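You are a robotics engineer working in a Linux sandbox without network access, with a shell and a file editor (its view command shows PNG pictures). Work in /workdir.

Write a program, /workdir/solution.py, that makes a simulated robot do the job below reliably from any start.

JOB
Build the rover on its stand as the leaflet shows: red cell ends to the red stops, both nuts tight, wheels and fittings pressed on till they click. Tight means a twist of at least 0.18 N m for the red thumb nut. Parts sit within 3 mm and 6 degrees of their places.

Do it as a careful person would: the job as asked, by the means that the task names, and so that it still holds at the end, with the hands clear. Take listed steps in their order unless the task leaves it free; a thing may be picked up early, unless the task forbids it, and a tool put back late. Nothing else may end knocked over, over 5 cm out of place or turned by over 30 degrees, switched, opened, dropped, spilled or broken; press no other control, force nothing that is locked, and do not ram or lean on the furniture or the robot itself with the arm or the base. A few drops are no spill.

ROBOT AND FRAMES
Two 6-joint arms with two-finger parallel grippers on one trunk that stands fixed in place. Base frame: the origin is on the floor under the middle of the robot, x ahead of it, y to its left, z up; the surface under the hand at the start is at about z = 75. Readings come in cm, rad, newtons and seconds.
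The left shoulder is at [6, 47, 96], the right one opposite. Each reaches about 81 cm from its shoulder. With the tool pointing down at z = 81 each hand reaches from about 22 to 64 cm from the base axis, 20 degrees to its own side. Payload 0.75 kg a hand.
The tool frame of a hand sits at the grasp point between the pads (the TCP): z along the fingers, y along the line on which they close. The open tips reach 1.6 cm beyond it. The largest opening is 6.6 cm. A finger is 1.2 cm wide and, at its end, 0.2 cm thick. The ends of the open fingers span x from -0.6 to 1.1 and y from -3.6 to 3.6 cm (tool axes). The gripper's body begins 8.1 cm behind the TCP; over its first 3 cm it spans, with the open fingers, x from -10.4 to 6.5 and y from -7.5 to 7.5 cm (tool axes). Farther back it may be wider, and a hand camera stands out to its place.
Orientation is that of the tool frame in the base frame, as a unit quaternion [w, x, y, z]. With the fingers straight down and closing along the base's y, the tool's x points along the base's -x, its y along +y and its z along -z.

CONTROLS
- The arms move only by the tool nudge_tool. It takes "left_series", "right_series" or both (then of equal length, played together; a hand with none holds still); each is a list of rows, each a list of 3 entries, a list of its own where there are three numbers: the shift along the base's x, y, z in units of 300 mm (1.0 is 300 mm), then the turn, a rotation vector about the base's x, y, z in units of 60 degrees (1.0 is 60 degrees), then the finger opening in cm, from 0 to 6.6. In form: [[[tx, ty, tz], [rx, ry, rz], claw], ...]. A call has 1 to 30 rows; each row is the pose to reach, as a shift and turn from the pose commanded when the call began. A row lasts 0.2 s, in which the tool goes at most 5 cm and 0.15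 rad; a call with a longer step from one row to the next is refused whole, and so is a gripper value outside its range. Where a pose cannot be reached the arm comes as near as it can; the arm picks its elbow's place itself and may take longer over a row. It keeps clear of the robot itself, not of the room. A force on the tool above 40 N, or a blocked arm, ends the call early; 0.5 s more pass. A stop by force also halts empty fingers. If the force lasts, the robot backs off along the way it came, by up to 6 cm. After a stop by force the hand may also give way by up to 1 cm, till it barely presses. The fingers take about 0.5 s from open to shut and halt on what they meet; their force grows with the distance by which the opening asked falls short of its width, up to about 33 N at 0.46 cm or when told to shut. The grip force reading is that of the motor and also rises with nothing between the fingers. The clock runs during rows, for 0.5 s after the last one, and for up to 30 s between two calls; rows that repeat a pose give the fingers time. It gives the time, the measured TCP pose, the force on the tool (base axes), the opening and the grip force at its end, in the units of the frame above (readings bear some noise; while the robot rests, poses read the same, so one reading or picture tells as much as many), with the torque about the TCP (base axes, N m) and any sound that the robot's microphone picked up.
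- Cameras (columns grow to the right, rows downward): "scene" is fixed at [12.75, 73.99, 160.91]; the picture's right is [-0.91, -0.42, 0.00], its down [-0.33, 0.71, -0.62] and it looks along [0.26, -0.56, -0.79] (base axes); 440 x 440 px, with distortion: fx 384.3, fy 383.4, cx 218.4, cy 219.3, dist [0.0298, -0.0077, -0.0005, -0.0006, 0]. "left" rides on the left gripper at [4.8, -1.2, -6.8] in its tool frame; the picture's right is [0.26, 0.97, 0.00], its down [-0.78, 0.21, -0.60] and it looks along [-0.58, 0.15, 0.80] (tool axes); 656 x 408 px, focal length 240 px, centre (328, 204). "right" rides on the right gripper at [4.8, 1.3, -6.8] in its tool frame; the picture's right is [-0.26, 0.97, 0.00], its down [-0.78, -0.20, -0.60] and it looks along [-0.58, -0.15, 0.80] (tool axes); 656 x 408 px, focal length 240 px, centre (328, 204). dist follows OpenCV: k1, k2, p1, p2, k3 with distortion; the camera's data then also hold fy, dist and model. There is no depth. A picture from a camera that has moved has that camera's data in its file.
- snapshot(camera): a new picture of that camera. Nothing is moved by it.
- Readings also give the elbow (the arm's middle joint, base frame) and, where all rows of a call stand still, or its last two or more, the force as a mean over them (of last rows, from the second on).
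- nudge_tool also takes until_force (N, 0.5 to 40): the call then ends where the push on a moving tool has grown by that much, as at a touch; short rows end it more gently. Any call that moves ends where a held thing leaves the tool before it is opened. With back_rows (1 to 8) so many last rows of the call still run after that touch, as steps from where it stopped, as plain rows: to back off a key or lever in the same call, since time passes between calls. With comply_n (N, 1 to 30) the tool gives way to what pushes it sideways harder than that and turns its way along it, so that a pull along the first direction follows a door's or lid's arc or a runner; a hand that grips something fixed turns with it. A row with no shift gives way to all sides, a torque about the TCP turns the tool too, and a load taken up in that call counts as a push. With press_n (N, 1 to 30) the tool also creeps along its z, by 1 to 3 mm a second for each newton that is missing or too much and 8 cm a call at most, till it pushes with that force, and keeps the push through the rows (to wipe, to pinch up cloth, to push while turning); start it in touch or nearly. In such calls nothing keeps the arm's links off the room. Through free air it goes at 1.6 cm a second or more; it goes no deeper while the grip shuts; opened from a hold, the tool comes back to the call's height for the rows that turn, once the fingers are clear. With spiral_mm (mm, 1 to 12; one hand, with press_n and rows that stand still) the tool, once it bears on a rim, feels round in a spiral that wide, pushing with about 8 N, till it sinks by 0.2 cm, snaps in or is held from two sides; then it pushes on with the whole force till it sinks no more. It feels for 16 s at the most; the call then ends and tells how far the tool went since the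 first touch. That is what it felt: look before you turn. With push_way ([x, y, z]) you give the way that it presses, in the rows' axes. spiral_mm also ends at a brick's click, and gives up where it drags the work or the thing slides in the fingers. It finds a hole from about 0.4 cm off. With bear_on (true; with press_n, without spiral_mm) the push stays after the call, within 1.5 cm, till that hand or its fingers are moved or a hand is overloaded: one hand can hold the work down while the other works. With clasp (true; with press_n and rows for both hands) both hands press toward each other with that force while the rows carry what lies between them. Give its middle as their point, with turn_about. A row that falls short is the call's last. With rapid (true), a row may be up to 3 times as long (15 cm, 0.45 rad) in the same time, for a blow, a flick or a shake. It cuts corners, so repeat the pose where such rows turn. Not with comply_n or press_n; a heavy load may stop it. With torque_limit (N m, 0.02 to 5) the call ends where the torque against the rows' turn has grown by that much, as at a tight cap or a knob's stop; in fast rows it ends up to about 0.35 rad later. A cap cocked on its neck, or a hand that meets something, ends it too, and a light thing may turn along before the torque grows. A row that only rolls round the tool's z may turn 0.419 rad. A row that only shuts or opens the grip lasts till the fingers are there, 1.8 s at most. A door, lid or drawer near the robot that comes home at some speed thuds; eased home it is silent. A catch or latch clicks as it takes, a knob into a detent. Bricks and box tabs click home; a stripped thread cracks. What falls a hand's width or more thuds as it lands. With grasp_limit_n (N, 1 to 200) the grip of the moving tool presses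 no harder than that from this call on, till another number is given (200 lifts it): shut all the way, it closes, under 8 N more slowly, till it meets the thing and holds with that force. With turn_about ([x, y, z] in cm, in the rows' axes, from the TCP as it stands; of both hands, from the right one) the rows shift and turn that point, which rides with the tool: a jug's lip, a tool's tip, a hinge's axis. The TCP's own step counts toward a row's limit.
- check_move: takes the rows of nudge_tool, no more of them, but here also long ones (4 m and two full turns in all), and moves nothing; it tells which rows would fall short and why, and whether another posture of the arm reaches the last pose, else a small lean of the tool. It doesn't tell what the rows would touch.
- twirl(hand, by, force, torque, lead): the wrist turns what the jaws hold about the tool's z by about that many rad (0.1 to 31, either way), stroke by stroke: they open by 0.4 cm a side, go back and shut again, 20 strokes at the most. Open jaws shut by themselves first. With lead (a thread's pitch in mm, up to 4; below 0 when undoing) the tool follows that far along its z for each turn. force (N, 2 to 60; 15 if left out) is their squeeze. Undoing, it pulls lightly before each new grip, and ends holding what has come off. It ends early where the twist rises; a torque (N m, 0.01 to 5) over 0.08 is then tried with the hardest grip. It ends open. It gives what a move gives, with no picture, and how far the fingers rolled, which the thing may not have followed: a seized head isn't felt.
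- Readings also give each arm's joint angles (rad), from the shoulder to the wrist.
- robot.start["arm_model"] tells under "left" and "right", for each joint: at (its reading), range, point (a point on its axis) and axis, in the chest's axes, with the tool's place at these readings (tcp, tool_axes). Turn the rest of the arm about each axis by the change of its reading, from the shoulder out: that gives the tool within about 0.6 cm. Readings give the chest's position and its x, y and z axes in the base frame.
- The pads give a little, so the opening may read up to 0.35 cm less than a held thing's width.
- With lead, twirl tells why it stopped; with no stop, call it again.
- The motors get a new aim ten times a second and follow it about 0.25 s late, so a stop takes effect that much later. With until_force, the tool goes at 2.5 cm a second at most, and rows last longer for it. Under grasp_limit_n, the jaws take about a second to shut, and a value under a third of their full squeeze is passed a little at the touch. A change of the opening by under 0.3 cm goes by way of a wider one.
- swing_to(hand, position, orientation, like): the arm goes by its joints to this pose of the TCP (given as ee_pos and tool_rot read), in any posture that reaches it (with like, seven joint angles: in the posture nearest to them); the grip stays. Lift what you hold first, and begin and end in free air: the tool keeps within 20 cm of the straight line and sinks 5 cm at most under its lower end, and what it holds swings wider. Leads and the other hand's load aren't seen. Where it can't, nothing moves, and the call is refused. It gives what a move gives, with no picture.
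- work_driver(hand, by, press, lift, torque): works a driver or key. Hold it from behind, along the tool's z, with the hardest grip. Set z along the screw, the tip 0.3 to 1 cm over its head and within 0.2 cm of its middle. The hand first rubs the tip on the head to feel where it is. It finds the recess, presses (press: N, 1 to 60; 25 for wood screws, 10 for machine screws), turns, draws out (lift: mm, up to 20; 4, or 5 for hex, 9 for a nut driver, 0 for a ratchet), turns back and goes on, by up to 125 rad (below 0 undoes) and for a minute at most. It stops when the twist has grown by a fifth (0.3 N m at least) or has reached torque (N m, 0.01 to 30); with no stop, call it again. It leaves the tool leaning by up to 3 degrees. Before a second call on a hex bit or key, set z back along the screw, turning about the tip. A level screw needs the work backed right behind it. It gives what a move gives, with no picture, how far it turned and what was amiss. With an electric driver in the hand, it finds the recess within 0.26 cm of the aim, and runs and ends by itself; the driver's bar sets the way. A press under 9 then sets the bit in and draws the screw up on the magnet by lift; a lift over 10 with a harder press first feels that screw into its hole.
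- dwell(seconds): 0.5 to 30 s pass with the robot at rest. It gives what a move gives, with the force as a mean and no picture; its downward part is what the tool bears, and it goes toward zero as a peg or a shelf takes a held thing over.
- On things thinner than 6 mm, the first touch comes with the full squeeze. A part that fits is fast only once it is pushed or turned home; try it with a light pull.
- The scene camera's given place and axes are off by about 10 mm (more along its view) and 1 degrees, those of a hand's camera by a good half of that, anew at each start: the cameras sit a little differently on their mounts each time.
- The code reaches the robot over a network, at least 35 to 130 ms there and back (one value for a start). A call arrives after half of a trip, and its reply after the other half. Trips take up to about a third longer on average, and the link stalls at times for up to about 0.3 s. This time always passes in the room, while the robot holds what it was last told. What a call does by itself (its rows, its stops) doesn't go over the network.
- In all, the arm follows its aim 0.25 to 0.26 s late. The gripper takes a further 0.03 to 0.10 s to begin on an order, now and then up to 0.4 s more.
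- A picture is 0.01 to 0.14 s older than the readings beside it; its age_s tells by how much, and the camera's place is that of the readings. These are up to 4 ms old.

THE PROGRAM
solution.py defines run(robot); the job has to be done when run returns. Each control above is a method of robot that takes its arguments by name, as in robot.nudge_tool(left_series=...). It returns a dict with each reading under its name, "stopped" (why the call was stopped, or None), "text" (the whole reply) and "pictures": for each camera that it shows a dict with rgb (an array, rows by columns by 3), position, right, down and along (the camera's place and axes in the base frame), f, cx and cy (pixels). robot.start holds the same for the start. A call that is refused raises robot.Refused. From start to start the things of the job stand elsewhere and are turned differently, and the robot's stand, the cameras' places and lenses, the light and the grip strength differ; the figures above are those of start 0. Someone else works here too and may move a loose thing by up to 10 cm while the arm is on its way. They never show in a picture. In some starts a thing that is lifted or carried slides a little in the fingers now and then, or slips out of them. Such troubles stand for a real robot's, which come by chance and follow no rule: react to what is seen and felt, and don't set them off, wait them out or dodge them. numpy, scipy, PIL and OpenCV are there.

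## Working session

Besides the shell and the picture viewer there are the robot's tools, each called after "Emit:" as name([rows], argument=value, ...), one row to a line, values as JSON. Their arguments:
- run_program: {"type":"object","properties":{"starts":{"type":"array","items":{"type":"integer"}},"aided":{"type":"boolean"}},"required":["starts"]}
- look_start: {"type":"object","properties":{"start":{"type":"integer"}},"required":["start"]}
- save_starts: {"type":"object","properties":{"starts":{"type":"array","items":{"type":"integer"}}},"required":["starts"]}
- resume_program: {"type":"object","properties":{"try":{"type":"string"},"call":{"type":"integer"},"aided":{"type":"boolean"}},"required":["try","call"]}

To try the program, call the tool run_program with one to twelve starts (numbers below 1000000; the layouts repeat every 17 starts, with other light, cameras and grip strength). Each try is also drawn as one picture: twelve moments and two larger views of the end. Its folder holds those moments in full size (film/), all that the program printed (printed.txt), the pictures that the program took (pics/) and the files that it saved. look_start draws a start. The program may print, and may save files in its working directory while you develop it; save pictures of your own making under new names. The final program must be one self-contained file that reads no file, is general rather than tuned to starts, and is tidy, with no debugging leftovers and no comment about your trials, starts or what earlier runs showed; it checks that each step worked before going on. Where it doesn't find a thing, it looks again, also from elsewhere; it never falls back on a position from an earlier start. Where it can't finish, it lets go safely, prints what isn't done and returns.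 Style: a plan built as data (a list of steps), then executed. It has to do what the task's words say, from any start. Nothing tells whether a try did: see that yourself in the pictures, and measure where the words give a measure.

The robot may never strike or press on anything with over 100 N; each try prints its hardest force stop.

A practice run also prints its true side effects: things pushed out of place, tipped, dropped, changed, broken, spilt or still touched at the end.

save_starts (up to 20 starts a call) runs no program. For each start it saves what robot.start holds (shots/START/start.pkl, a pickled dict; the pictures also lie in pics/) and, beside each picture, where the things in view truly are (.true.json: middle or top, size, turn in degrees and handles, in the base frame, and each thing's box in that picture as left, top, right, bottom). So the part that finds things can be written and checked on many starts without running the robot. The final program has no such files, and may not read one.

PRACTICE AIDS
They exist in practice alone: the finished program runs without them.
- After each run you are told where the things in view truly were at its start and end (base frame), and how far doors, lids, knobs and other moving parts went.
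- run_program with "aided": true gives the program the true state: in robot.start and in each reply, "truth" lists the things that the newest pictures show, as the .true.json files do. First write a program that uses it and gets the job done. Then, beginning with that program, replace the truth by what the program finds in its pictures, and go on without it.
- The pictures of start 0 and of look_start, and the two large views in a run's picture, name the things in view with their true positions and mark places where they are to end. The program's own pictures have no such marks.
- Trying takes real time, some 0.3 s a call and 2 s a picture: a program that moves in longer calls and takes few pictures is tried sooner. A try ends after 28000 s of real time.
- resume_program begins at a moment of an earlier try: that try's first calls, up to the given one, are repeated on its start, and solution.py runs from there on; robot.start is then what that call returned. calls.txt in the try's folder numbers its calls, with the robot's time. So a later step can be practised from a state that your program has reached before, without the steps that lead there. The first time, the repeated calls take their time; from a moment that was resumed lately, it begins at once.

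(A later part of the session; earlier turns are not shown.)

View /workdir/sc_a.png

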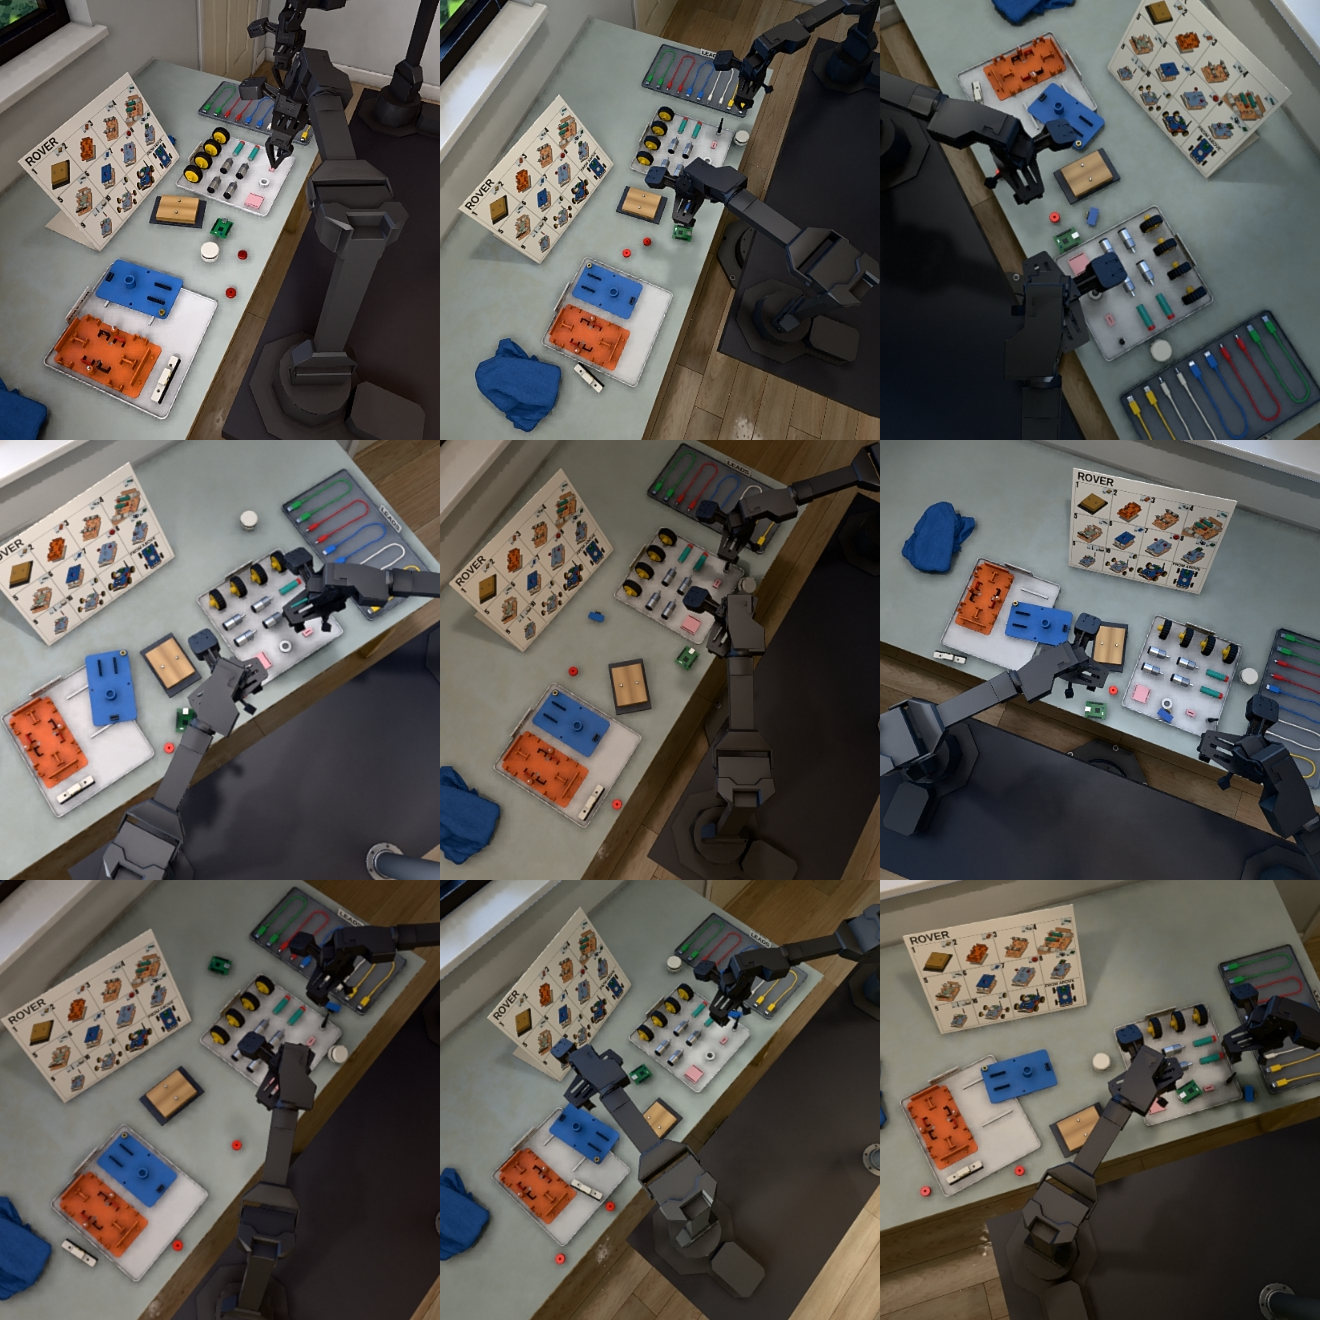

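View /workdir/sc_b.png

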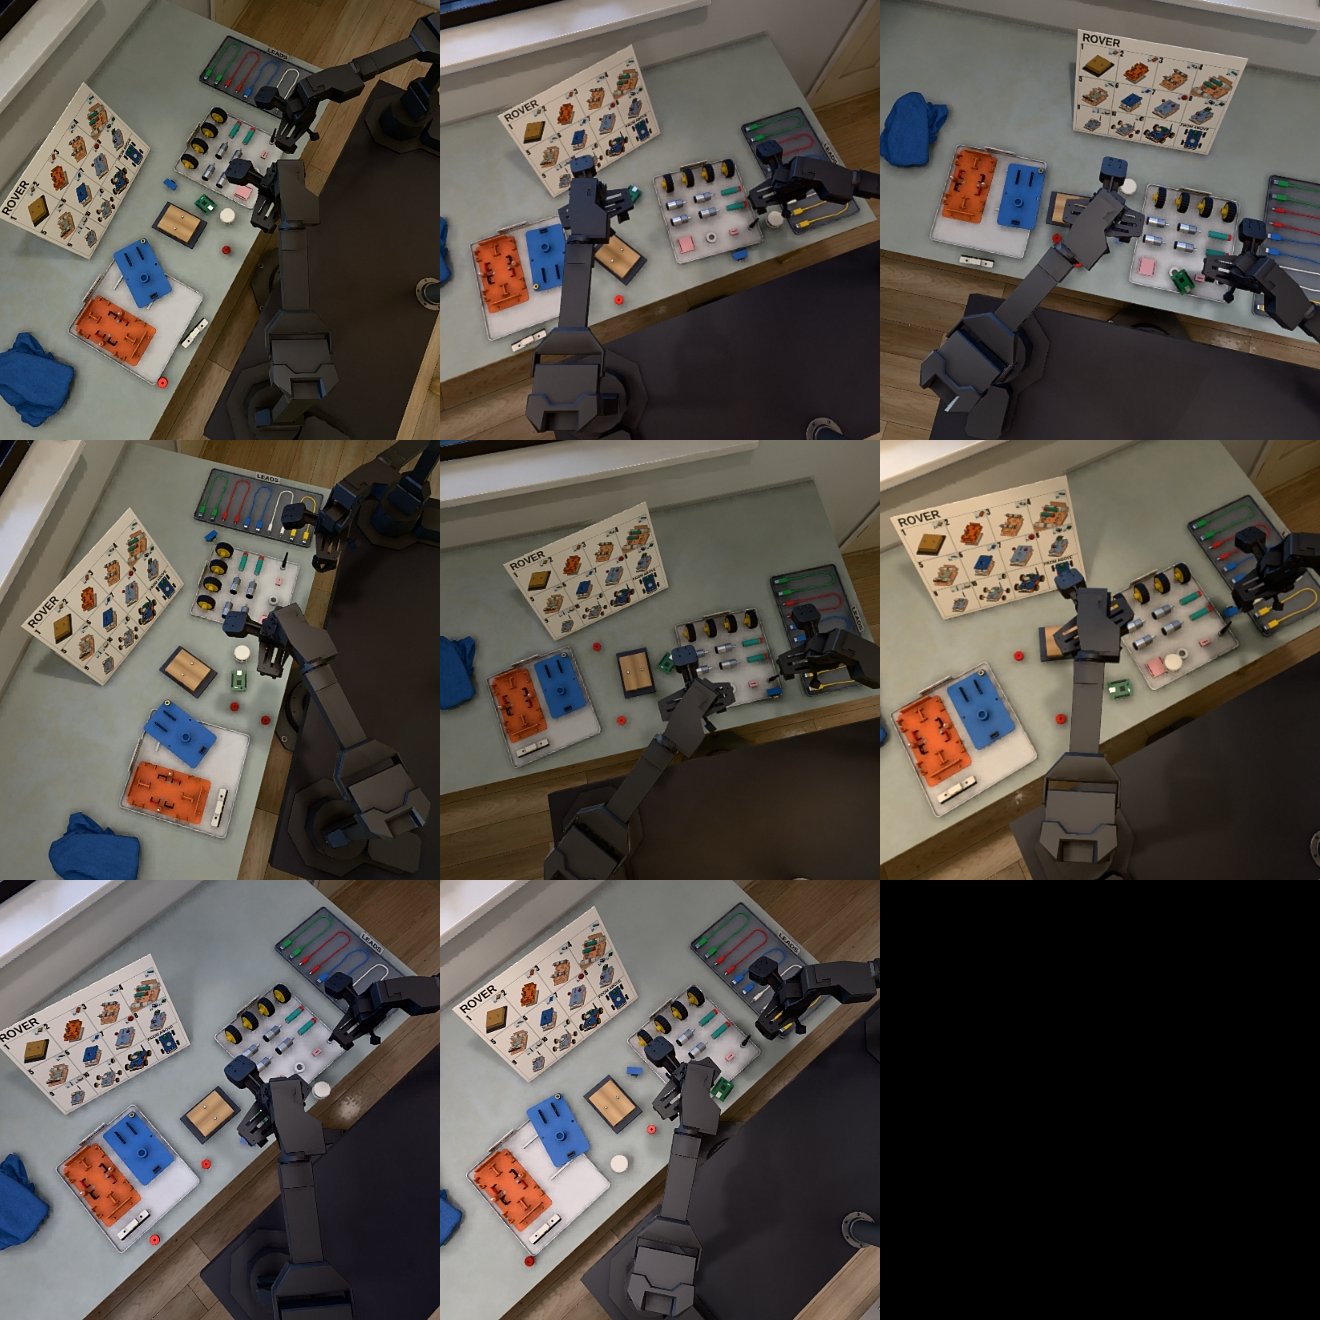

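Emit:
look_start(start=2)

```text
time_s: 0.0
left_ee_pos: [31.69, 15.84, 102.19]
left_tool_rot: [-0.007, 0.001, 1.0, 0.009]
left_contact_force: [0.2, -0.7, 0.1]
left_torque: [0.03, 0.0, -0.01]
left_finger_gap: 6.61
left_grasp_force: 0.2
left_joint angles: [0.881, 0.169, 0.0, 1.482, 0.0, 1.513, 0.878]
left_elbow: [13.0, 38.6, 124.42]
right_ee_pos: [27.44, -8.95, 107.39]
right_tool_rot: [-0.005, -0.002, 1.0, -0.009]
right_contact_force: [1.0, 0.3, -0.3]
right_torque: [-0.01, -0.02, -0.01]
right_finger_gap: 6.61
right_grasp_force: 0.1
right_joint angles: [1.058, 0.297, 0.0, 1.127, 0.002, 1.74, 1.052]
right_elbow: [13.22, -34.43, 122.75]
chest position: [0.02, 0.01, 96.01]
chest axes: [[1.0, 0.0, 0.0], [0.0, 1.0, 0.0], [0.0, 0.0, 1.0]]
pictures: runs/002_start2/pics/000_scene.png, runs/002_start2/pics/000_right.png, runs/002_start2/pics/000_left.png
```

```bash
cd /workdir; ls -R runs; python3 -c "
import cv2
im=cv2.imread('runs/002_start2/pics/000_scene.png'); cv2.imwrite('v.png',cv2.resize(im,None,fx=2.5,fy=2.5,interpolation=cv2.INTER_CUBIC))"
```

```text
runs:
002_start2

runs/002_start2:
pics

runs/002_start2/pics:
000_left.json
000_left.png
000_right.json
000_right.png
000_scene.json
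000_scene.png
```

View /workdir/v.png

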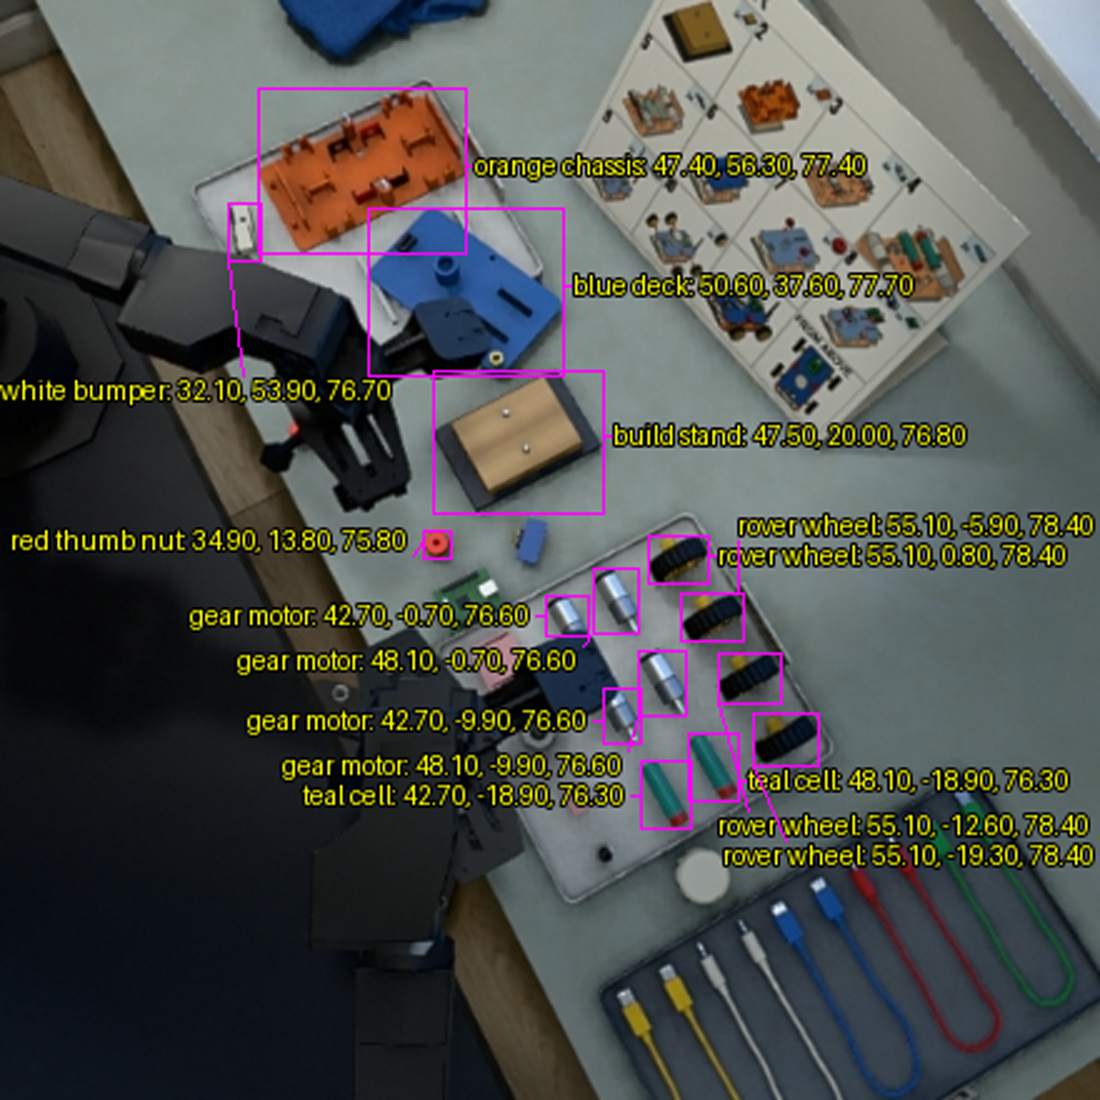

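```bash
cd /workdir; mkdir -p dev; cat > dev/geo.py <<'EOF'
import numpy as np, cv2, json, pickle
def loadpic(path):
    p=json.load(open(path[:-4]+'.json'))
    for k in ('position','right','down','along'): p[k]=np.array(p[k])
    p['rgb']=cv2.imread(path)[:,:,::-1].copy()
    return p
def ray(p,u,v):
    x=(u-p['cx'])/p['f']; y=(v-p['cy'])/p.get('fy',p['f'])
    if 'dist' in p:
        x,y=cv2.undistortPoints(np.array([[[x,y]]],float),np.eye(3),np.array(p['dist'],float))[0,0]
    return x*p['right']+y*p['down']+p['along']
def hit(p,u,v,z):
    d=ray(p,u,v); return p['position']+d*(z-p['position'][2])/d[2]
EOF
python3 -c "
import sys; sys.path.insert(0,'dev')
from geo import *
p=loadpic('shots/2/pics/000_scene.png')
print(hit(p,577/2.5,155/2.5,75),hit(p,822/2.5,432/2.5,75))
for z in (90,95,100): print(hit(p,1028/2.5,232/2.5,z))
"

```

```text
[72.10724708 50.86077013 75.        ] [78.01174593  8.28209538 75.        ]
[99.87001701 12.74341881 90.        ]
[96.06360409 11.24244591 95.        ]
[ 92.25719116   9.74147301 100.        ]
```

```bash
cd /workdir; cat > dev/base0.py <<'EOF'
import numpy as np, cv2, pickle, time
from scipy.spatial.transform import Rotation as Rot
def q2R(q): return Rot.from_quat([q[1],q[2],q[3],q[0]]).as_matrix()
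def R2q(R):
    q=Rot.from_matrix(R).as_quat(); return [float(q[3]),float(q[0]),float(q[1]),float(q[2])]
def rv(v): return Rot.from_rotvec(v).as_matrix()
DOWN=np.diag([-1.,1,-1])
def down(yaw=0,pitch=0): return rv([0,0,np.radians(yaw)])@rv([0,-np.radians(pitch),0])@DOWN
class Arm:
    def __init__(s,robot,side):
        s.r=robot; s.side=side; s.last=robot.start
        s.pc=s.p.copy(); s.Rc=s.R.copy(); s.claw=6.6
    @property
    def p(s): return np.array(s.last[s.side+'_ee_pos'],float)
    @property
    def R(s): return q2R(s.last[s.side+'_tool_rot'])
    def go(s,p,R=None,claw=None,step=4.,hold=0,**kw):
        if R is None: R=s.Rc
        if claw is not None: s.claw=claw
        dp=np.array(p,float)-s.pc; w=Rot.from_matrix(R@s.Rc.T).as_rotvec()
        n=int(max(1,np.ceil(np.linalg.norm(dp)/step),np.ceil(np.linalg.norm(w)/0.14)))
        rows=[[list(dp*(i+1)/n/30),list(w*(i+1)/n/(np.pi/3)),s.claw] for i in range(n)]
        rows+=[rows[-1]]*hold
        s.last=s.r.nudge_tool(**{s.side+'_series':rows},**kw)
        s.pc=np.array(p,float); s.Rc=R
        return s.last
EOF
cat dev/base0.py > solution.py; cat >> solution.py <<'EOF'
def run(robot):
    print([a for a in dir(robot) if not a.startswith('_')])
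    L=Arm(robot,'left')
    r=L.go([50,30,108],down(8,20),claw=0.0)
    print(r['text']); print(list(r.keys()), list(r['pictures'].keys()))
    for p in ([62,30,100],[67,42,92],[68,32,92],[69,22,92],[72,42,99],[73,32,99],[74,22,99],[64,42,85],[65,32,85],[66,22,85],[66,22,100]):
        r=L.go(p,down(8,22))
        print(p,r['left_ee_pos'],r['left_tool_rot'],r['stopped'],r['time_s'],r['left_contact_force'])
        s=robot.snapshot(camera='left')
    print(s['text'], list(s.keys()))
EOF
```

```text
(no output)
```

Emit:
run_program(starts=[2])

```text
start 2: the program ran to its end; ended at 17 s after 23 calls; force stops 0; side effects: none; picture: runs/003_start2/film.png
truly, at the start (base frame, cm): build stand middle [47.5, 20.0, 76.8], turned -90.0 degrees; orange chassis middle [47.4, 56.3, 77.4], turned -90.0 degrees; blue deck middle [50.6, 37.6, 77.7], turned -158.0 degrees; gear motor middle [48.1, -0.7, 76.6], turned -172.0 degrees; gear motor middle [48.1, -9.9, 76.6], turned -172.0 degrees; gear motor middle [42.7, -0.7, 76.6], turned -172.0 degrees; gear motor middle [42.7, -9.9, 76.6], turned -172.0 degrees; teal cell middle [48.1, -18.9, 76.3], turned -160.0 degrees; teal cell middle [42.7, -18.9, 76.3], turned -160.0 degrees; rover wheel middle [55.1, 0.8, 78.4], turned -103.0 degrees; rover wheel middle [55.1, -5.9, 78.4], turned -103.0 degrees; rover wheel middle [55.1, -12.6, 78.4], turned -103.0 degrees; rover wheel middle [55.1, -19.3, 78.4], turned -103.0 degrees; red thumb nut middle [28.1, 31.3, 75.8], turned -119.0 degrees; red thumb nut middle [34.9, 13.8, 75.8], turned 72.0 degrees; white bumper middle [32.1, 53.9, 76.7], turned -105.0 degrees
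truly, at the end (base frame, cm): build stand middle [47.5, 20.0, 76.8], turned -90.0 degrees; orange chassis middle [47.4, 56.3, 77.4], turned -90.0 degrees; blue deck middle [50.6, 37.6, 77.7], turned -158.0 degrees; gear motor middle [48.1, -0.7, 76.6], turned -172.0 degrees; gear motor middle [48.1, -9.9, 76.6], turned -172.0 degrees; gear motor middle [42.7, -0.7, 76.6], turned -172.0 degrees; gear motor middle [42.7, -9.9, 76.6], turned -172.0 degrees; teal cell middle [48.1, -18.9, 76.3], turned -160.0 degrees; teal cell middle [42.7, -18.9, 76.3], turned -160.0 degrees; rover wheel middle [55.1, 0.8, 78.4], turned -103.0 degrees; rover wheel middle [55.1, -5.9, 78.4], turned -103.0 degrees; rover wheel middle [55.1, -12.6, 78.4], turned -103.0 degrees; rover wheel middle [55.1, -19.3, 78.4], turned -103.0 degrees; red thumb nut middle [28.1, 31.3, 75.8], turned -119.0 degrees; red thumb nut middle [34.9, 13.8, 75.8], turned 72.0 degrees; white bumper middle [32.1, 53.9, 76.7], turned -105.0 degrees
['Refused', 'start']
time_s: 1.8
left_ee_pos: [49.62, 29.74, 107.73]
left_tool_rot: [0.165, -0.069, 0.984, 0.011]
left_contact_force: [-3.8, 1.5, -1.6]
left_torque: [0.0, 0.04, 0.04]
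left_finger_gap: 0.01
left_grasp_force: 25.7
left_joint angles: [0.454, 0.187, 0.0, 1.309, -0.183, 1.37, 0.602]
left_elbow: [16.21, 42.02, 124.25]
right_ee_pos: [27.46, -8.93, 107.39]
right_tool_rot: [-0.005, -0.002, 1.0, -0.009]
right_contact_force: [0.9, 0.8, 0.7]
right_torque: [-0.04, 0.0, -0.03]
right_finger_gap: 6.61
right_grasp_force: 0.0
right_joint angles: [1.058, 0.297, 0.0, 1.127, 0.002, 1.738, 1.052]
right_elbow: [13.22, -34.43, 122.75]
left joints allow a turn about the tool's z of: [3.665, -2.443]
chest position: [0.02, 0.01, 96.01]
chest axes: [[1.0, 0.0, 0.0], [0.0, 1.0, 0.0], [0.0, 0.0, 1.0]]
['stopped', 'text', 'time_s', 'left_ee_pos', 'left_tool_rot', 'left_contact_force', 'left_torque', 'left_finger_gap', 'left_grasp_force', 'left_joint angles', 'left_elbow', 'right_ee_pos', 'right_tool_rot', 'right_contact_force', 'right_torque', 'right_finger_gap', 'right_grasp_force', 'right_joint angles', 'right_elbow', "left joints allow a turn about the tool's z of", 'chest position', 'chest axes', 'pictures'] []
[62, 30, 100] [61.42, 30.05, 99.48] [0.182, -0.066, 0.981, 0.011] None 3.2 [-5.1, 1.5, -2.1]
[67, 42, 92] [66.24, 42.21, 91.42] [0.182, -0.068, 0.981, 0.009] None 4.7 [-5.6, 2.1, 0.1]
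[68, 32, 92] [67.43, 31.84, 91.31] [0.183, -0.062, 0.981, 0.009] None 6.0 [-7.2, 1.9, -0.2]
[69, 22, 92] [68.13, 26.55, 91.32] [0.186, -0.061, 0.981, 0.01] None 7.2 [-4.7, 2.3, -0.3]
[72, 42, 99] [70.13, 41.43, 96.3] [0.18, -0.069, 0.981, 0.009] None 8.9 [-3.2, 0.5, 0.2]
[73, 32, 99] [70.15, 40.25, 96.08] [0.181, -0.065, 0.981, 0.009] None 9.9 [0.2, 0.2, 0.0]
[74, 22, 99] [70.15, 39.09, 95.64] [0.181, -0.064, 0.981, 0.008] None 10.8 [1.4, -0.2, -0.1]
[64, 42, 85] [59.79, 58.97, 82.14] [0.182, -0.068, 0.981, 0.003] None 13.1 [2.5, 0.6, -0.7]
[65, 32, 85] [60.67, 49.09, 81.8] [0.178, -0.064, 0.982, 0.005] None 14.4 [3.3, -1.2, -0.7]
[66, 22, 85] [61.71, 39.07, 82.6] [0.185, -0.063, 0.981, 0.007] None 15.7 [-4.0, 0.0, 0.3]
[66, 22, 100] [61.85, 39.11, 95.94] [0.173, -0.068, 0.982, 0.012] None 17.2 [-0.6, 1.0, -1.7]
taken ['stopped', 'text', 'taken', 'pictures']
```

```bash
cd /workdir; ls runs/003_start2 runs/003_start2/pics; cat runs/003_start2/calls.txt; cat > dev/mont.py <<'EOF'
import sys,cv2,numpy as np,glob
# usage: mont.py out cols scale rot180 files...
out,cols,sc,rot=sys.argv[1],int(sys.argv[2]),float(sys.argv[3]),int(sys.argv[4])
ims=[]
for f in sys.argv[5:]:
    im=cv2.imread(f)
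    if rot: im=im[::-1,::-1].copy()
    im=cv2.resize(im,None,fx=sc,fy=sc,interpolation=cv2.INTER_CUBIC if sc>1 else cv2.INTER_AREA)
    cv2.putText(im,f.split('/')[-1][:-4],(3,14),0,0.5,(0,255,255),1)
    ims.append(im)
h=max(i.shape[0] for i in ims); w=max(i.shape[1] for i in ims)
ims=[cv2.copyMakeBorder(i,0,h-i.shape[0],0,w-i.shape[1],0) for i in ims]
while len(ims)%cols: ims.append(np.zeros_like(ims[0]))
cv2.imwrite(out,np.vstack([np.hstack(ims[i:i+cols]) for i in range(0,len(ims),cols)]))
EOF
python3 dev/mont.py v.png 3 0.8 1 runs/003_start2/pics/*left.png
```

```text
runs/003_start2:
calls.txt
film
film.png
pics
printed.txt
solution.py

runs/003_start2/pics:
000_left.json
000_left.png
000_right.json
000_right.png
000_scene.json
000_scene.png
003_left.json
003_left.png
005_left.json
005_left.png
008_left.json
008_left.png
010_left.json
010_left.png
012_left.json
012_left.png
014_left.json
014_left.png
016_left.json
016_left.png
019_left.json
019_left.png
021_left.json
021_left.png
023_left.json
023_left.png
025_left.json
025_left.png
1 1.8 s nudge_tool
2 3.2 s nudge_tool
3 3.3 s snapshot
4 4.7 s nudge_tool
5 4.8 s snapshot
6 6.0 s nudge_tool
7 6.1 s snapshot
8 7.2 s nudge_tool
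9 7.3 s snapshot
10 8.9 s nudge_tool
11 9.1 s snapshot
12 9.9 s nudge_tool
13 10.0 s snapshot
14 10.8 s nudge_tool
15 10.9 s snapshot
16 13.1 s nudge_tool
17 13.2 s snapshot
18 14.4 s nudge_tool
19 14.5 s snapshot
20 15.7 s nudge_tool
21 15.8 s snapshot
22 17.2 s nudge_tool
23 17.3 s snapshot
```

View /workdir/v.png

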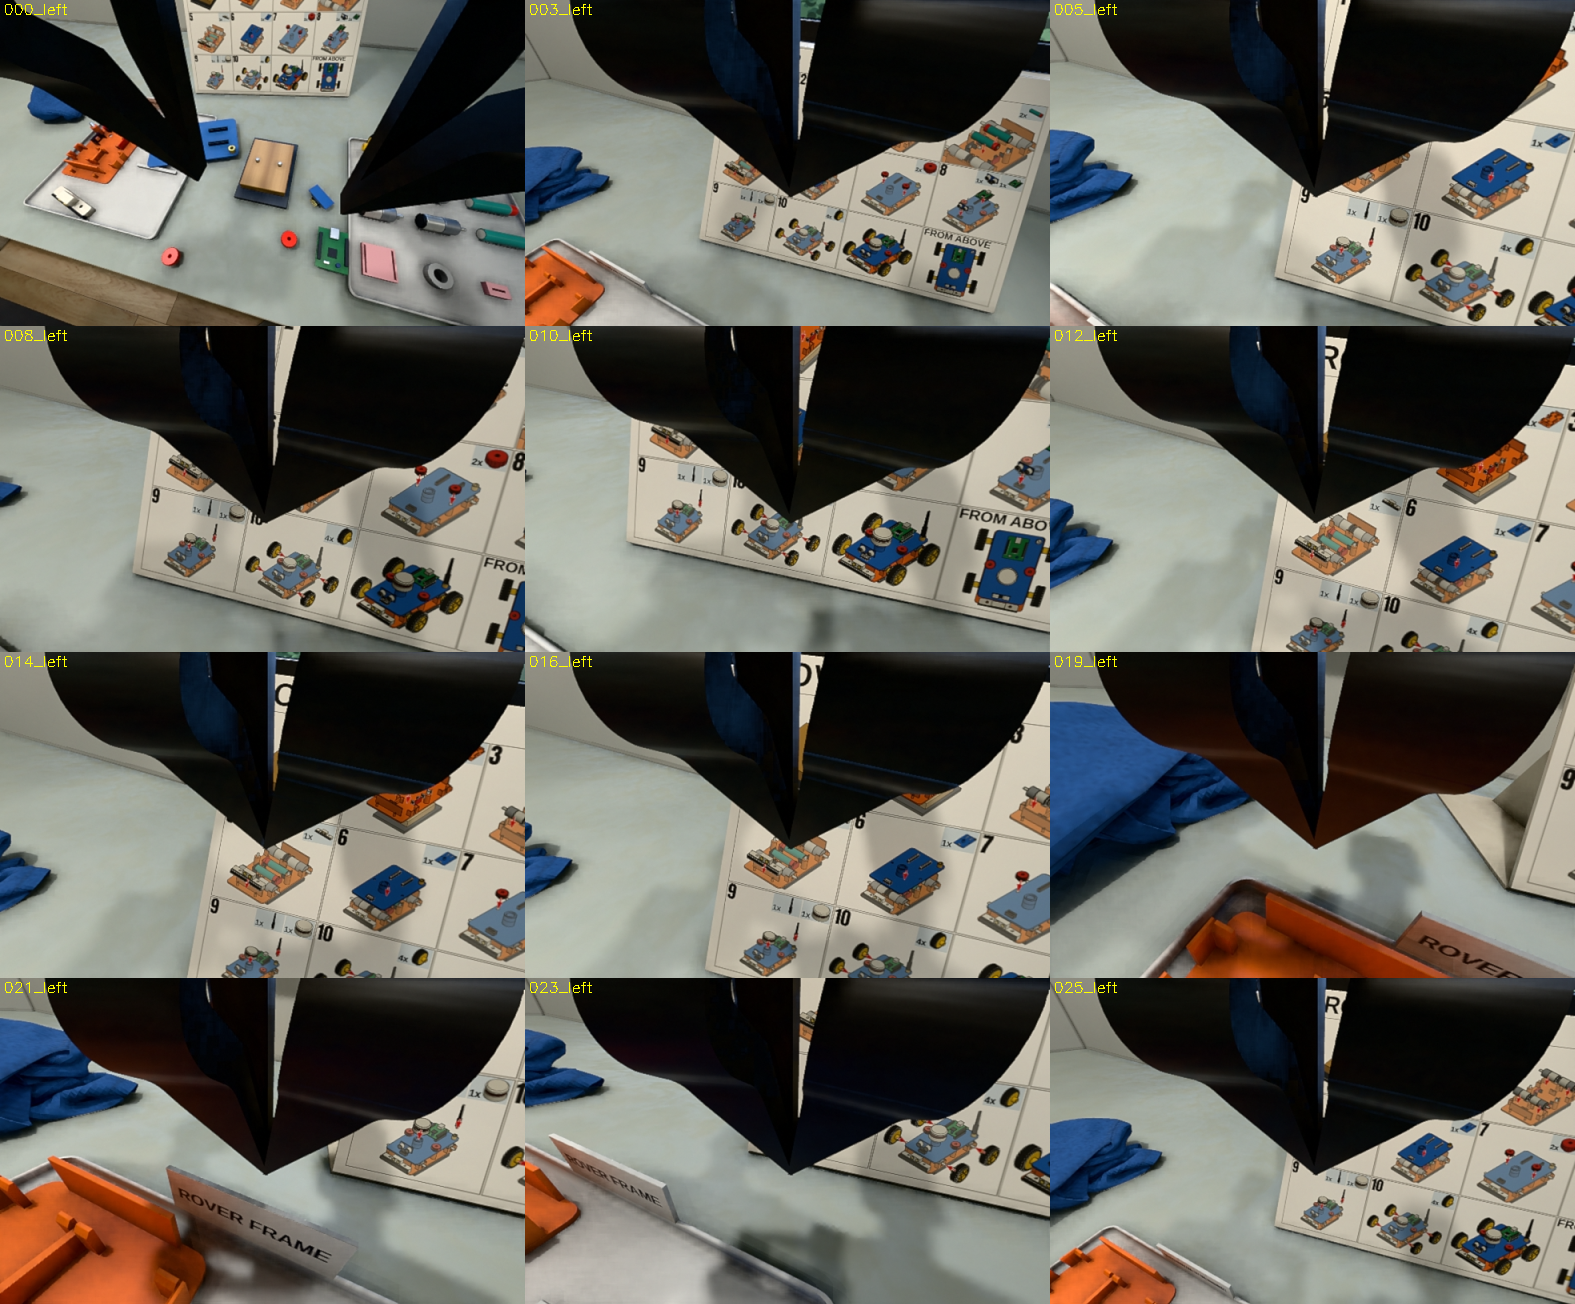

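```bash
cd /workdir; python3 -c "
import pickle,numpy as np
from scipy.spatial.transform import Rotation as Rot
np.set_printoptions(precision=3,suppress=True)
for s in (0,2,5,11):
  st=pickle.load(open(f'shots/{s}/start.pkl','rb'))
  for side in ('left','right'):
    m=st['arm_model'][side]
    P=np.array(m['point']);A=np.array(m['axis']);q=np.array(m['at']);T=np.array(m['tcp']);R=np.array(m['tool_axes']).T
    # undo to zero
    for j in range(6,-1,-1):
        if j==2: continue
        r=Rot.from_rotvec(-A[j]*q[j]).as_matrix()
        for k in range(j+1,7): P[k]=P[j]+r@(P[k]-P[j]); A[k]=r@A[k]
        T=P[j]+r@(T-P[j]); R=r@R
    print(s,side,st['chest position'],st['chest axes']); print(np.hstack([P,A])); print(T); print(R)
" | head -60
```

```text
0 left [0.01, -0.01, 96.0] [[1.0, 0.0, 0.0], [0.0, 1.0, 0.0], [0.0, 0.0, 1.0]]
[[ 6.    47.    -4.8    0.     0.    -1.   ]
 [ 6.    47.     0.     0.     1.     0.   ]
 [ 6.    47.     0.     0.     0.     0.   ]
 [11.953 47.002 30.004  0.     1.    -0.   ]
 [11.962 46.996 50.006 -0.    -0.    -1.   ]
 [11.955 47.002 60.002 -0.     1.    -0.   ]
 [11.956 46.998 70.484 -0.    -0.    -1.   ]]
[11.942 46.994 79.976]
[[ 1.     0.001 -0.001]
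 [-0.001  1.     0.   ]
 [ 0.001 -0.     1.   ]]
0 right [0.01, -0.01, 96.0] [[1.0, 0.0, 0.0], [0.0, 1.0, 0.0], [0.0, 0.0, 1.0]]
[[  6.    -47.     -4.81    0.      0.      1.   ]
 [  6.    -47.     -0.      0.      1.      0.   ]
 [  6.    -47.     -0.      0.      0.      0.   ]
 [ 11.957 -47.002  29.996   0.      1.     -0.   ]
 [ 11.948 -47.001  49.994  -0.      0.      1.   ]
 [ 11.948 -46.997  59.996   0.      1.     -0.   ]
 [ 11.95  -46.993  70.468  -0.      0.      1.   ]]
[ 11.94  -46.995  79.971]
[[ 1.    -0.001 -0.001]
 [ 0.001  1.     0.   ]
 [ 0.001 -0.     1.   ]]
2 left [0.02, 0.01, 96.01] [[1.0, 0.0, 0.0], [0.0, 1.0, 0.0], [0.0, 0.0, 1.0]]
[[ 6.    47.    -4.8    0.     0.    -1.   ]
 [ 6.    47.    -0.    -0.     1.     0.   ]
 [ 6.    47.    -0.     0.     0.     0.   ]
 [11.952 46.994 30.004 -0.     1.     0.   ]
 [11.948 47.001 50.008  0.     0.    -1.   ]
 [11.957 47.    60.002 -0.     1.     0.   ]
 [11.952 46.999 70.474  0.     0.    -1.   ]]
[11.943 47.003 79.977]
[[ 1.     0.001 -0.001]
 [-0.001  1.    -0.   ]
 [ 0.001  0.     1.   ]]
2 right [0.02, 0.01, 96.01] [[1.0, 0.0, 0.0], [0.0, 1.0, 0.0], [0.0, 0.0, 1.0]]
[[  6.    -47.     -4.81    0.      0.      1.   ]
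 [  6.    -47.      0.      0.      1.      0.   ]
 [  6.    -47.      0.      0.      0.      0.   ]
 [ 11.953 -46.999  29.996   0.      1.     -0.   ]
 [ 11.948 -47.     49.996   0.     -0.      1.   ]
 [ 11.957 -46.998  59.999   0.      1.      0.   ]
 [ 11.957 -46.998  70.471  -0.     -0.      1.   ]]
[ 11.949 -46.996  79.973]
[[ 1.    -0.001 -0.001]
 [ 0.001  1.    -0.   ]
 [ 0.001  0.     1.   ]]
5 left [0.0, 0.0, 96.02] [[1.0, 0.0004, 0.0], [-0.0004, 1.0, 0.0], [0.0, 0.0, 1.0]]
[[ 6.    47.    -4.8    0.     0.    -1.   ]
 [ 6.    47.     0.    -0.     1.     0.   ]
 [ 6.    47.     0.     0.     0.     0.   ]
 [11.962 47.002 29.996 -0.     1.     0.   ]
 [11.958 46.998 49.993  0.     0.    -1.   ]
 [11.961 47.    59.989 -0.     1.     0.   ]
 [11.954 46.999 70.461  0.     0.    -1.   ]]
[11.953 46.998 79.963]
[[ 1.     0.001 -0.001]
 [-0.001  1.    -0.   ]
 [ 0.001  0.     1.   ]]
```

Emit:
save_starts(starts=[17,18,19,20,21,22,23,24,25,26,27,28,29,30,31,32,33])

```text
shots/17: start.pkl, pics/000_scene.true.json, pics/000_right.true.json, pics/000_left.true.json
shots/18: start.pkl, pics/000_scene.true.json, pics/000_right.true.json, pics/000_left.true.json
shots/19: start.pkl, pics/000_scene.true.json, pics/000_right.true.json, pics/000_left.true.json
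shots/20: start.pkl, pics/000_scene.true.json, pics/000_right.true.json, pics/000_left.true.json
shots/21: start.pkl, pics/000_scene.true.json, pics/000_right.true.json, pics/000_left.true.json
shots/22: start.pkl, pics/000_scene.true.json, pics/000_right.true.json, pics/000_left.true.json
shots/23: start.pkl, pics/000_scene.true.json, pics/000_right.true.json, pics/000_left.true.json
shots/24: start.pkl, pics/000_scene.true.json, pics/000_right.true.json, pics/000_left.true.json
shots/25: start.pkl, pics/000_scene.true.json, pics/000_right.true.json, pics/000_left.true.json
shots/26: start.pkl, pics/000_scene.true.json, pics/000_right.true.json, pics/000_left.true.json
shots/27: start.pkl, pics/000_scene.true.json, pics/000_right.true.json, pics/000_left.true.json
shots/28: start.pkl, pics/000_scene.true.json, pics/000_right.true.json, pics/000_left.true.json
shots/29: start.pkl, pics/000_scene.true.json, pics/000_right.true.json, pics/000_left.true.json
shots/30: start.pkl, pics/000_scene.true.json, pics/000_right.true.json, pics/000_left.true.json
shots/31: start.pkl, pics/000_scene.true.json, pics/000_right.true.json, pics/000_left.true.json
shots/32: start.pkl, pics/000_scene.true.json, pics/000_right.true.json, pics/000_left.true.json
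shots/33: start.pkl, pics/000_scene.true.json, pics/000_right.true.json, pics/000_left.true.json
```

```bash
cd /workdir; python3 -c "
import json,glob,pickle
names=set()
for s in range(34):
    for c in ('scene','left','right'):
        t=json.load(open(f'shots/{s}/pics/000_{c}.true.json'))
        names|={x['name'] for x in t['things']}
print(names)
for s in (0,17,1,18,7,24,8,25):
    t=json.load(open(f'shots/{s}/pics/000_scene.true.json'))
    print(s,[(x['name'][:7],x['centre'][:2],x['yaw']) for x in t['things'] if x['name'] in('build stand','blue deck','red thumb nut','white bumper')])
for s in range(34):
    st=pickle.load(open(f'shots/{s}/start.pkl','rb'))
    p=st['pictures']
    print(s,st['left_ee_pos'],st['right_ee_pos'],p['scene']['position'],p['scene']['f'],p['left']['f'],p['right']['f'],p['left']['rgb'].shape,'dist' in p['left'])
"
```

```text
{'red thumb nut', 'blue deck', 'rover wheel', 'orange chassis', 'gear motor', 'teal cell', 'white bumper', 'build stand'}
0 [('build s', [53.2, 13.3], -72.0), ('blue de', [49.5, 39.5], 96.0), ('red thu', [28.7, 31.0], 156.0), ('red thu', [30.5, 19.4], 34.0), ('white b', [32.8, 55.4], -87.0)]
17 [('build s', [53.2, 13.3], -72.0), ('blue de', [49.5, 39.5], 96.0), ('red thu', [28.7, 31.0], 156.0), ('red thu', [30.5, 19.4], 34.0), ('white b', [32.8, 55.4], -87.0)]
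1 [('build s', [54.9, 25.7], 94.0), ('blue de', [53.4, 56.0], -91.0), ('red thu', [52.8, 43.2], 157.0), ('red thu', [48.2, 37.3], 66.0), ('white b', [48.2, 79.5], -18.0)]
18 [('build s', [54.9, 25.7], 94.0), ('blue de', [53.4, 56.0], -91.0), ('red thu', [52.8, 43.2], 157.0), ('red thu', [48.2, 37.3], 66.0), ('white b', [48.2, 79.5], -18.0)]
7 [('build s', [33.5, 30.8], 178.0), ('blue de', [47.7, 46.5], 98.0), ('red thu', [28.1, 75.8], -164.0), ('red thu', [27.2, 57.0], 170.0), ('white b', [35.4, 58.2], -166.0)]
24 [('build s', [33.5, 30.8], 178.0), ('blue de', [47.7, 46.5], 97.0), ('red thu', [28.1, 75.8], -164.0), ('red thu', [27.2, 57.0], 170.0), ('white b', [35.5, 58.2], -166.0)]
8 [('build s', [34.0, 31.2], 9.0), ('blue de', [53.5, 43.3], 2.0), ('red thu', [30.2, 74.4], -86.0), ('red thu', [28.1, 50.0], 39.0), ('white b', [31.8, 63.7], -78.0)]
25 [('build s', [34.0, 31.2], 9.0), ('blue de', [53.5, 43.3], 2.0), ('red thu', [30.2, 74.4], -87.0), ('red thu', [28.1, 50.0], 39.0), ('white b', [31.8, 63.7], -78.0)]
0 [26.06, 12.61, 107.24] [36.37, -20.49, 104.05] [ 12.75  73.99 160.91] 384.3 240.2 240.2 (408, 656, 3) False
1 [37.53, 32.07, 98.98] [34.21, -8.03, 99.23] [ 30.99  68.31 181.16] 346.6 240.2 240.2 (408, 656, 3) False
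2 [31.69, 15.84, 102.19] [27.44, -8.95, 107.39] [ 31.72 -14.13 179.52] 418.4 240.2 240.2 (408, 656, 3) False
3 [26.37, 12.09, 109.05] [32.42, -14.13, 103.57] [  8.33  26.16 219.14] 559.3 240.2 240.2 (408, 656, 3) False
4 [27.14, 10.14, 106.04] [38.19, -16.56, 96.78] [ 21.22  50.56 211.78] 497.8 240.2 240.2 (408, 656, 3) False
5 [37.43, 18.57, 100.37] [31.46, -16.29, 108.93] [ 28.57   8.57 187.22] 378.1 240.2 240.2 (408, 656, 3) False
6 [28.13, 6.67, 105.85] [35.98, -21.12, 101.51] [ 15.51  42.8  217.82] 549.7 240.2 240.2 (408, 656, 3) False
7 [43.92, 37.61, 100.29] [35.02, -2.07, 96.53] [ 12.34  50.89 189.27] 387.3 240.2 240.2 (408, 656, 3) False
8 [30.89, 17.38, 105.04] [34.23, -8.4, 102.12] [  3.43  38.12 217.62] 540.6 240.2 240.2 (408, 656, 3) False
9 [27.72, 8.31, 106.77] [32.36, -14.09, 100.9] [ 27.17  35.88 181.77] 341.4 240.2 240.2 (408, 656, 3) False
10 [42.02, 33.34, 103.82] [34.24, -7.99, 99.17] [ 13.62  30.49 180.65] 356.3 240.2 240.2 (408, 656, 3) False
11 [38.04, 29.37, 106.31] [35.06, -0.85, 96.54] [ 26.11  27.11 183.  ] 367.9 240.2 240.2 (408, 656, 3) False
12 [31.65, 15.96, 104.44] [26.81, -10.81, 106.76] [ 34.12  45.78 181.86] 365.2 240.2 240.2 (408, 656, 3) False
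13 [30.31, 18.34, 107.22] [34.14, -8.87, 103.97] [ 24.38  26.57 187.01] 351.6 240.2 240.2 (408, 656, 3) False
14 [39.83, 26.4, 104.05] [33.77, -10.2, 100.02] [ 15.16  39.5  182.85] 404.4 240.2 240.2 (408, 656, 3) False
15 [32.11, 26.8, 107.34] [34.78, -4.96, 96.6] [ 27.82  43.55 179.38] 370.3 240.2 240.2 (408, 656, 3) False
16 [32.43, 14.0, 103.41] [31.86, -15.25, 101.89] [ 25.17  28.39 184.6 ] 382.0 240.2 240.2 (408, 656, 3) False
17 [33.89, 9.89, 104.18] [33.07, -12.24, 102.35] [  8.11  52.1  210.92] 533.1 240.2 240.2 (408, 656, 3) False
18 [42.68, 26.5, 100.67] [27.99, -6.73, 106.19] [ 12.09  52.32 217.57] 541.9 240.2 240.2 (408, 656, 3) False
19 [32.6, 13.78, 105.17] [33.19, -11.95, 101.48] [ 29.98 -15.04 178.89] 381.7 240.2 240.2 (408, 656, 3) False
20 [32.83, 13.17, 100.96] [36.46, -20.39, 99.89] [ 23.9   29.95 186.32] 382.2 240.2 240.2 (408, 656, 3) False
21 [32.89, 13.0, 99.39] [32.6, -13.47, 101.58] [  6.44  22.35 211.42] 532.2 240.2 240.2 (408, 656, 3) False
22 [32.18, 14.77, 102.98] [26.89, -10.73, 107.79] [ 28.8   16.96 187.68] 388.4 240.2 240.2 (408, 656, 3) False
23 [34.79, 5.65, 101.66] [44.29, -33.88, 100.27] [ 26.68  26.37 186.86] 420.7 240.2 240.2 (408, 656, 3) False
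24 [37.25, 31.26, 105.53] [28.31, -5.14, 105.98] [  4.08  15.45 225.12] 505.6 240.2 240.2 (408, 656, 3) False
25 [45.59, 35.38, 98.89] [33.84, -9.72, 96.66] [ 25.09  39.98 186.39] 381.3 240.2 240.2 (408, 656, 3) False
26 [33.15, 12.3, 104.44] [34.95, -22.98, 108.41] [ 17.43  -9.72 215.13] 524.5 240.2 240.2 (408, 656, 3) False
27 [39.5, 34.81, 105.36] [34.18, -8.37, 99.49] [ 19.82  23.08 182.66] 360.8 240.2 240.2 (408, 656, 3) False
28 [42.95, 38.55, 102.56] [34.75, -5.14, 100.54] [ 20.5   13.39 179.34] 357.1 240.2 240.2 (408, 656, 3) False
29 [33.48, 11.49, 102.78] [26.86, -10.67, 106.75] [ 35.84  46.25 181.92] 364.8 240.2 240.2 (408, 656, 3) False
30 [30.63, 17.77, 109.55] [27.61, -8.52, 106.08] [ 22.79  24.66 186.56] 360.4 240.2 240.2 (408, 656, 3) False
31 [31.78, 27.21, 106.78] [34.55, -6.55, 100.04] [ 17.12  32.88 184.05] 387.5 240.2 240.2 (408, 656, 3) False
32 [35.69, 30.83, 107.03] [28.08, -6.51, 104.45] [ 22.97  15.44 177.94] 366.8 240.2 240.2 (408, 656, 3) False
33 [32.95, 12.73, 105.46] [27.61, -8.36, 104.89] [ 24.45  14.33 183.59] 349.8 240.2 240.2 (408, 656, 3) False
```

```bash
cd /workdir; cat >> dev/base0.py <<'EOF'
SIDE={'left':1,'right':-1}
LIM=np.array([[-3.054,3.054],[-1.815,1.2217],[0.035,3.1067],[-3.054,3.054],[-1.8326,2.199],[-3.054,3.054]])
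UP=np.hypot(5.955,30.); UPA=np.arctan2(5.955,30.)
def Rz(a): c,s=np.cos(a),np.sin(a); return np.array([[c,-s,0],[s,c,0],[0,0,1.]])
def Ry(a): c,s=np.cos(a),np.sin(a); return np.array([[c,0,s],[0,1.,0],[-s,0,c]])
def Rx(a): c,s=np.cos(a),np.sin(a); return np.array([[1.,0,0],[0,c,-s],[0,s,c]])
def ik(side,p,R):
    s=-SIDE[side]; w=np.array(p)-19.97*R[:,2]-[6,47*SIDE[side],96]
    a=np.arctan2(w[1],w[0]); r=np.hypot(w[0],w[1]); d=np.hypot(r,w[2])
    c=(d*d-UP*UP-900)/(60*UP)
    if abs(c)>1: return None
    e=np.arccos(c); up=np.arctan2(r,w[2])-np.arctan2(30*np.sin(e),UP+30*np.cos(e))
    q2=up-UPA; q4=e+UPA
    M=(Rz(a)@Ry(q2+q4)).T@R
    q6=np.arccos(np.clip(M[2,2],-1,1)); q5=np.arctan2(M[1,2],M[0,2]); q7=np.arctan2(M[2,1],-M[2,0])
    return np.array([s*a,q2,q4,s*q5,q6,s*q7])
def ok(side,p,R,m=0.05):
    q=ik(side,p,R); return q is not None and np.all(q>LIM[:,0]+m) and np.all(q<LIM[:,1]-m) and q[2]>0.4
EOF
python3 -c "
import sys; sys.path.insert(0,'dev')
from geo import *; from base0 import *
st=pickle.load(open('shots/2/start.pkl','rb'))
for sd in SIDE: print(ik(sd,st[sd+'_ee_pos'],q2R(st[sd+'_tool_rot'])),st[sd+'_joint angles'])
print(ik('left',[49.62, 29.74, 107.73],q2R([0.165, -0.069, 0.984, 0.011])))
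p=loadpic('shots/11/pics/000_scene.png')
print(hit(p,1074-880,142,75),hit(p,1208-880,154,75))
for z in (95,98,100): print(hit(p,1077-880,29,z),hit(p,1247-880,57,z))
"

```

```text
[ 8.81649088e-01  1.69719847e-01  1.48144024e+00 -6.64595749e-04
  1.51322543e+00  8.79694890e-01] [0.881, 0.169, 0.0, 1.482, 0.0, 1.513, 0.878]
[ 1.05774585e+00  2.94507975e-01  1.12990052e+00 -1.66030972e-04
  1.73777399e+00  1.05371994e+00] [1.058, 0.297, 0.0, 1.127, 0.002, 1.74, 1.052]
[ 0.45419113  0.18759776  1.30829025 -0.18644776  1.37010969  0.60607005]
[66.75157478 43.11676802 75.        ] [71.15811939  2.04556708 75.        ]
[90.09441314 45.97400853 95.        ] [90.93322102  0.8827702  95.        ]
[87.91312633 45.33091733 98.        ] [88.72333849  1.77688031 98.        ]
[ 86.45893512  44.90218986 100.        ] [ 87.25008347   2.37295371 100.        ]
```

```bash
cd /workdir; cat dev/base0.py > solution.py; cat >> solution.py <<'EOF'
def run(robot):
    L=Arm(robot,'left')
    A=np.array([72.1,50.9,75]); eu=np.array([5.9,-42.6,0])/43; ev=np.array([16*.99,16*.137,23.]); ev/=np.linalg.norm(ev); n=np.cross(eu,ev)
    if n[0]>0: n=-n
    L.go([50,35,108],down(0,40))
    cam=np.array([4.8,-1.2,-6.8]); 
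    rng=np.random.default_rng(0)
    for (u,v) in [(6,20),(16,20),(26,20),(37,20),(37,12),(26,12),(16,12),(6,12),(6,4.5),(16,4.5),(26,4.5),(37,4.5)]:
        T=A+u*eu+v*ev; best=None
        for i in range(6000):
            R=down(rng.uniform(-40,20),rng.uniform(30,95))@Rz(rng.uniform(-.3,.3))
            d=rng.uniform(9,25)
            dirc=R@np.array([-0.25+rng.uniform(-.15,.15),0.1,1]); dirc/=np.linalg.norm(dirc)
            p=T-dirc*d-R@cam
            if (p-A)@n<5 or p[2]<84 or (p-R[:,2]*9+R[:,0]*8)[2]<84: continue
            if not ok('left',p,R): continue
            sc=d/abs(dirc@n)**0.7
            if best is None or sc<best[0]: best=(sc,p,R,d)
        print(u,v,best[0],best[1],best[3])
        L.go(best[1]+n*3,best[2]); r=L.go(best[1],best[2]); print(r['left_ee_pos'],r['stopped'])
        robot.snapshot(camera='left')
EOF
```

```text
(no output)
```

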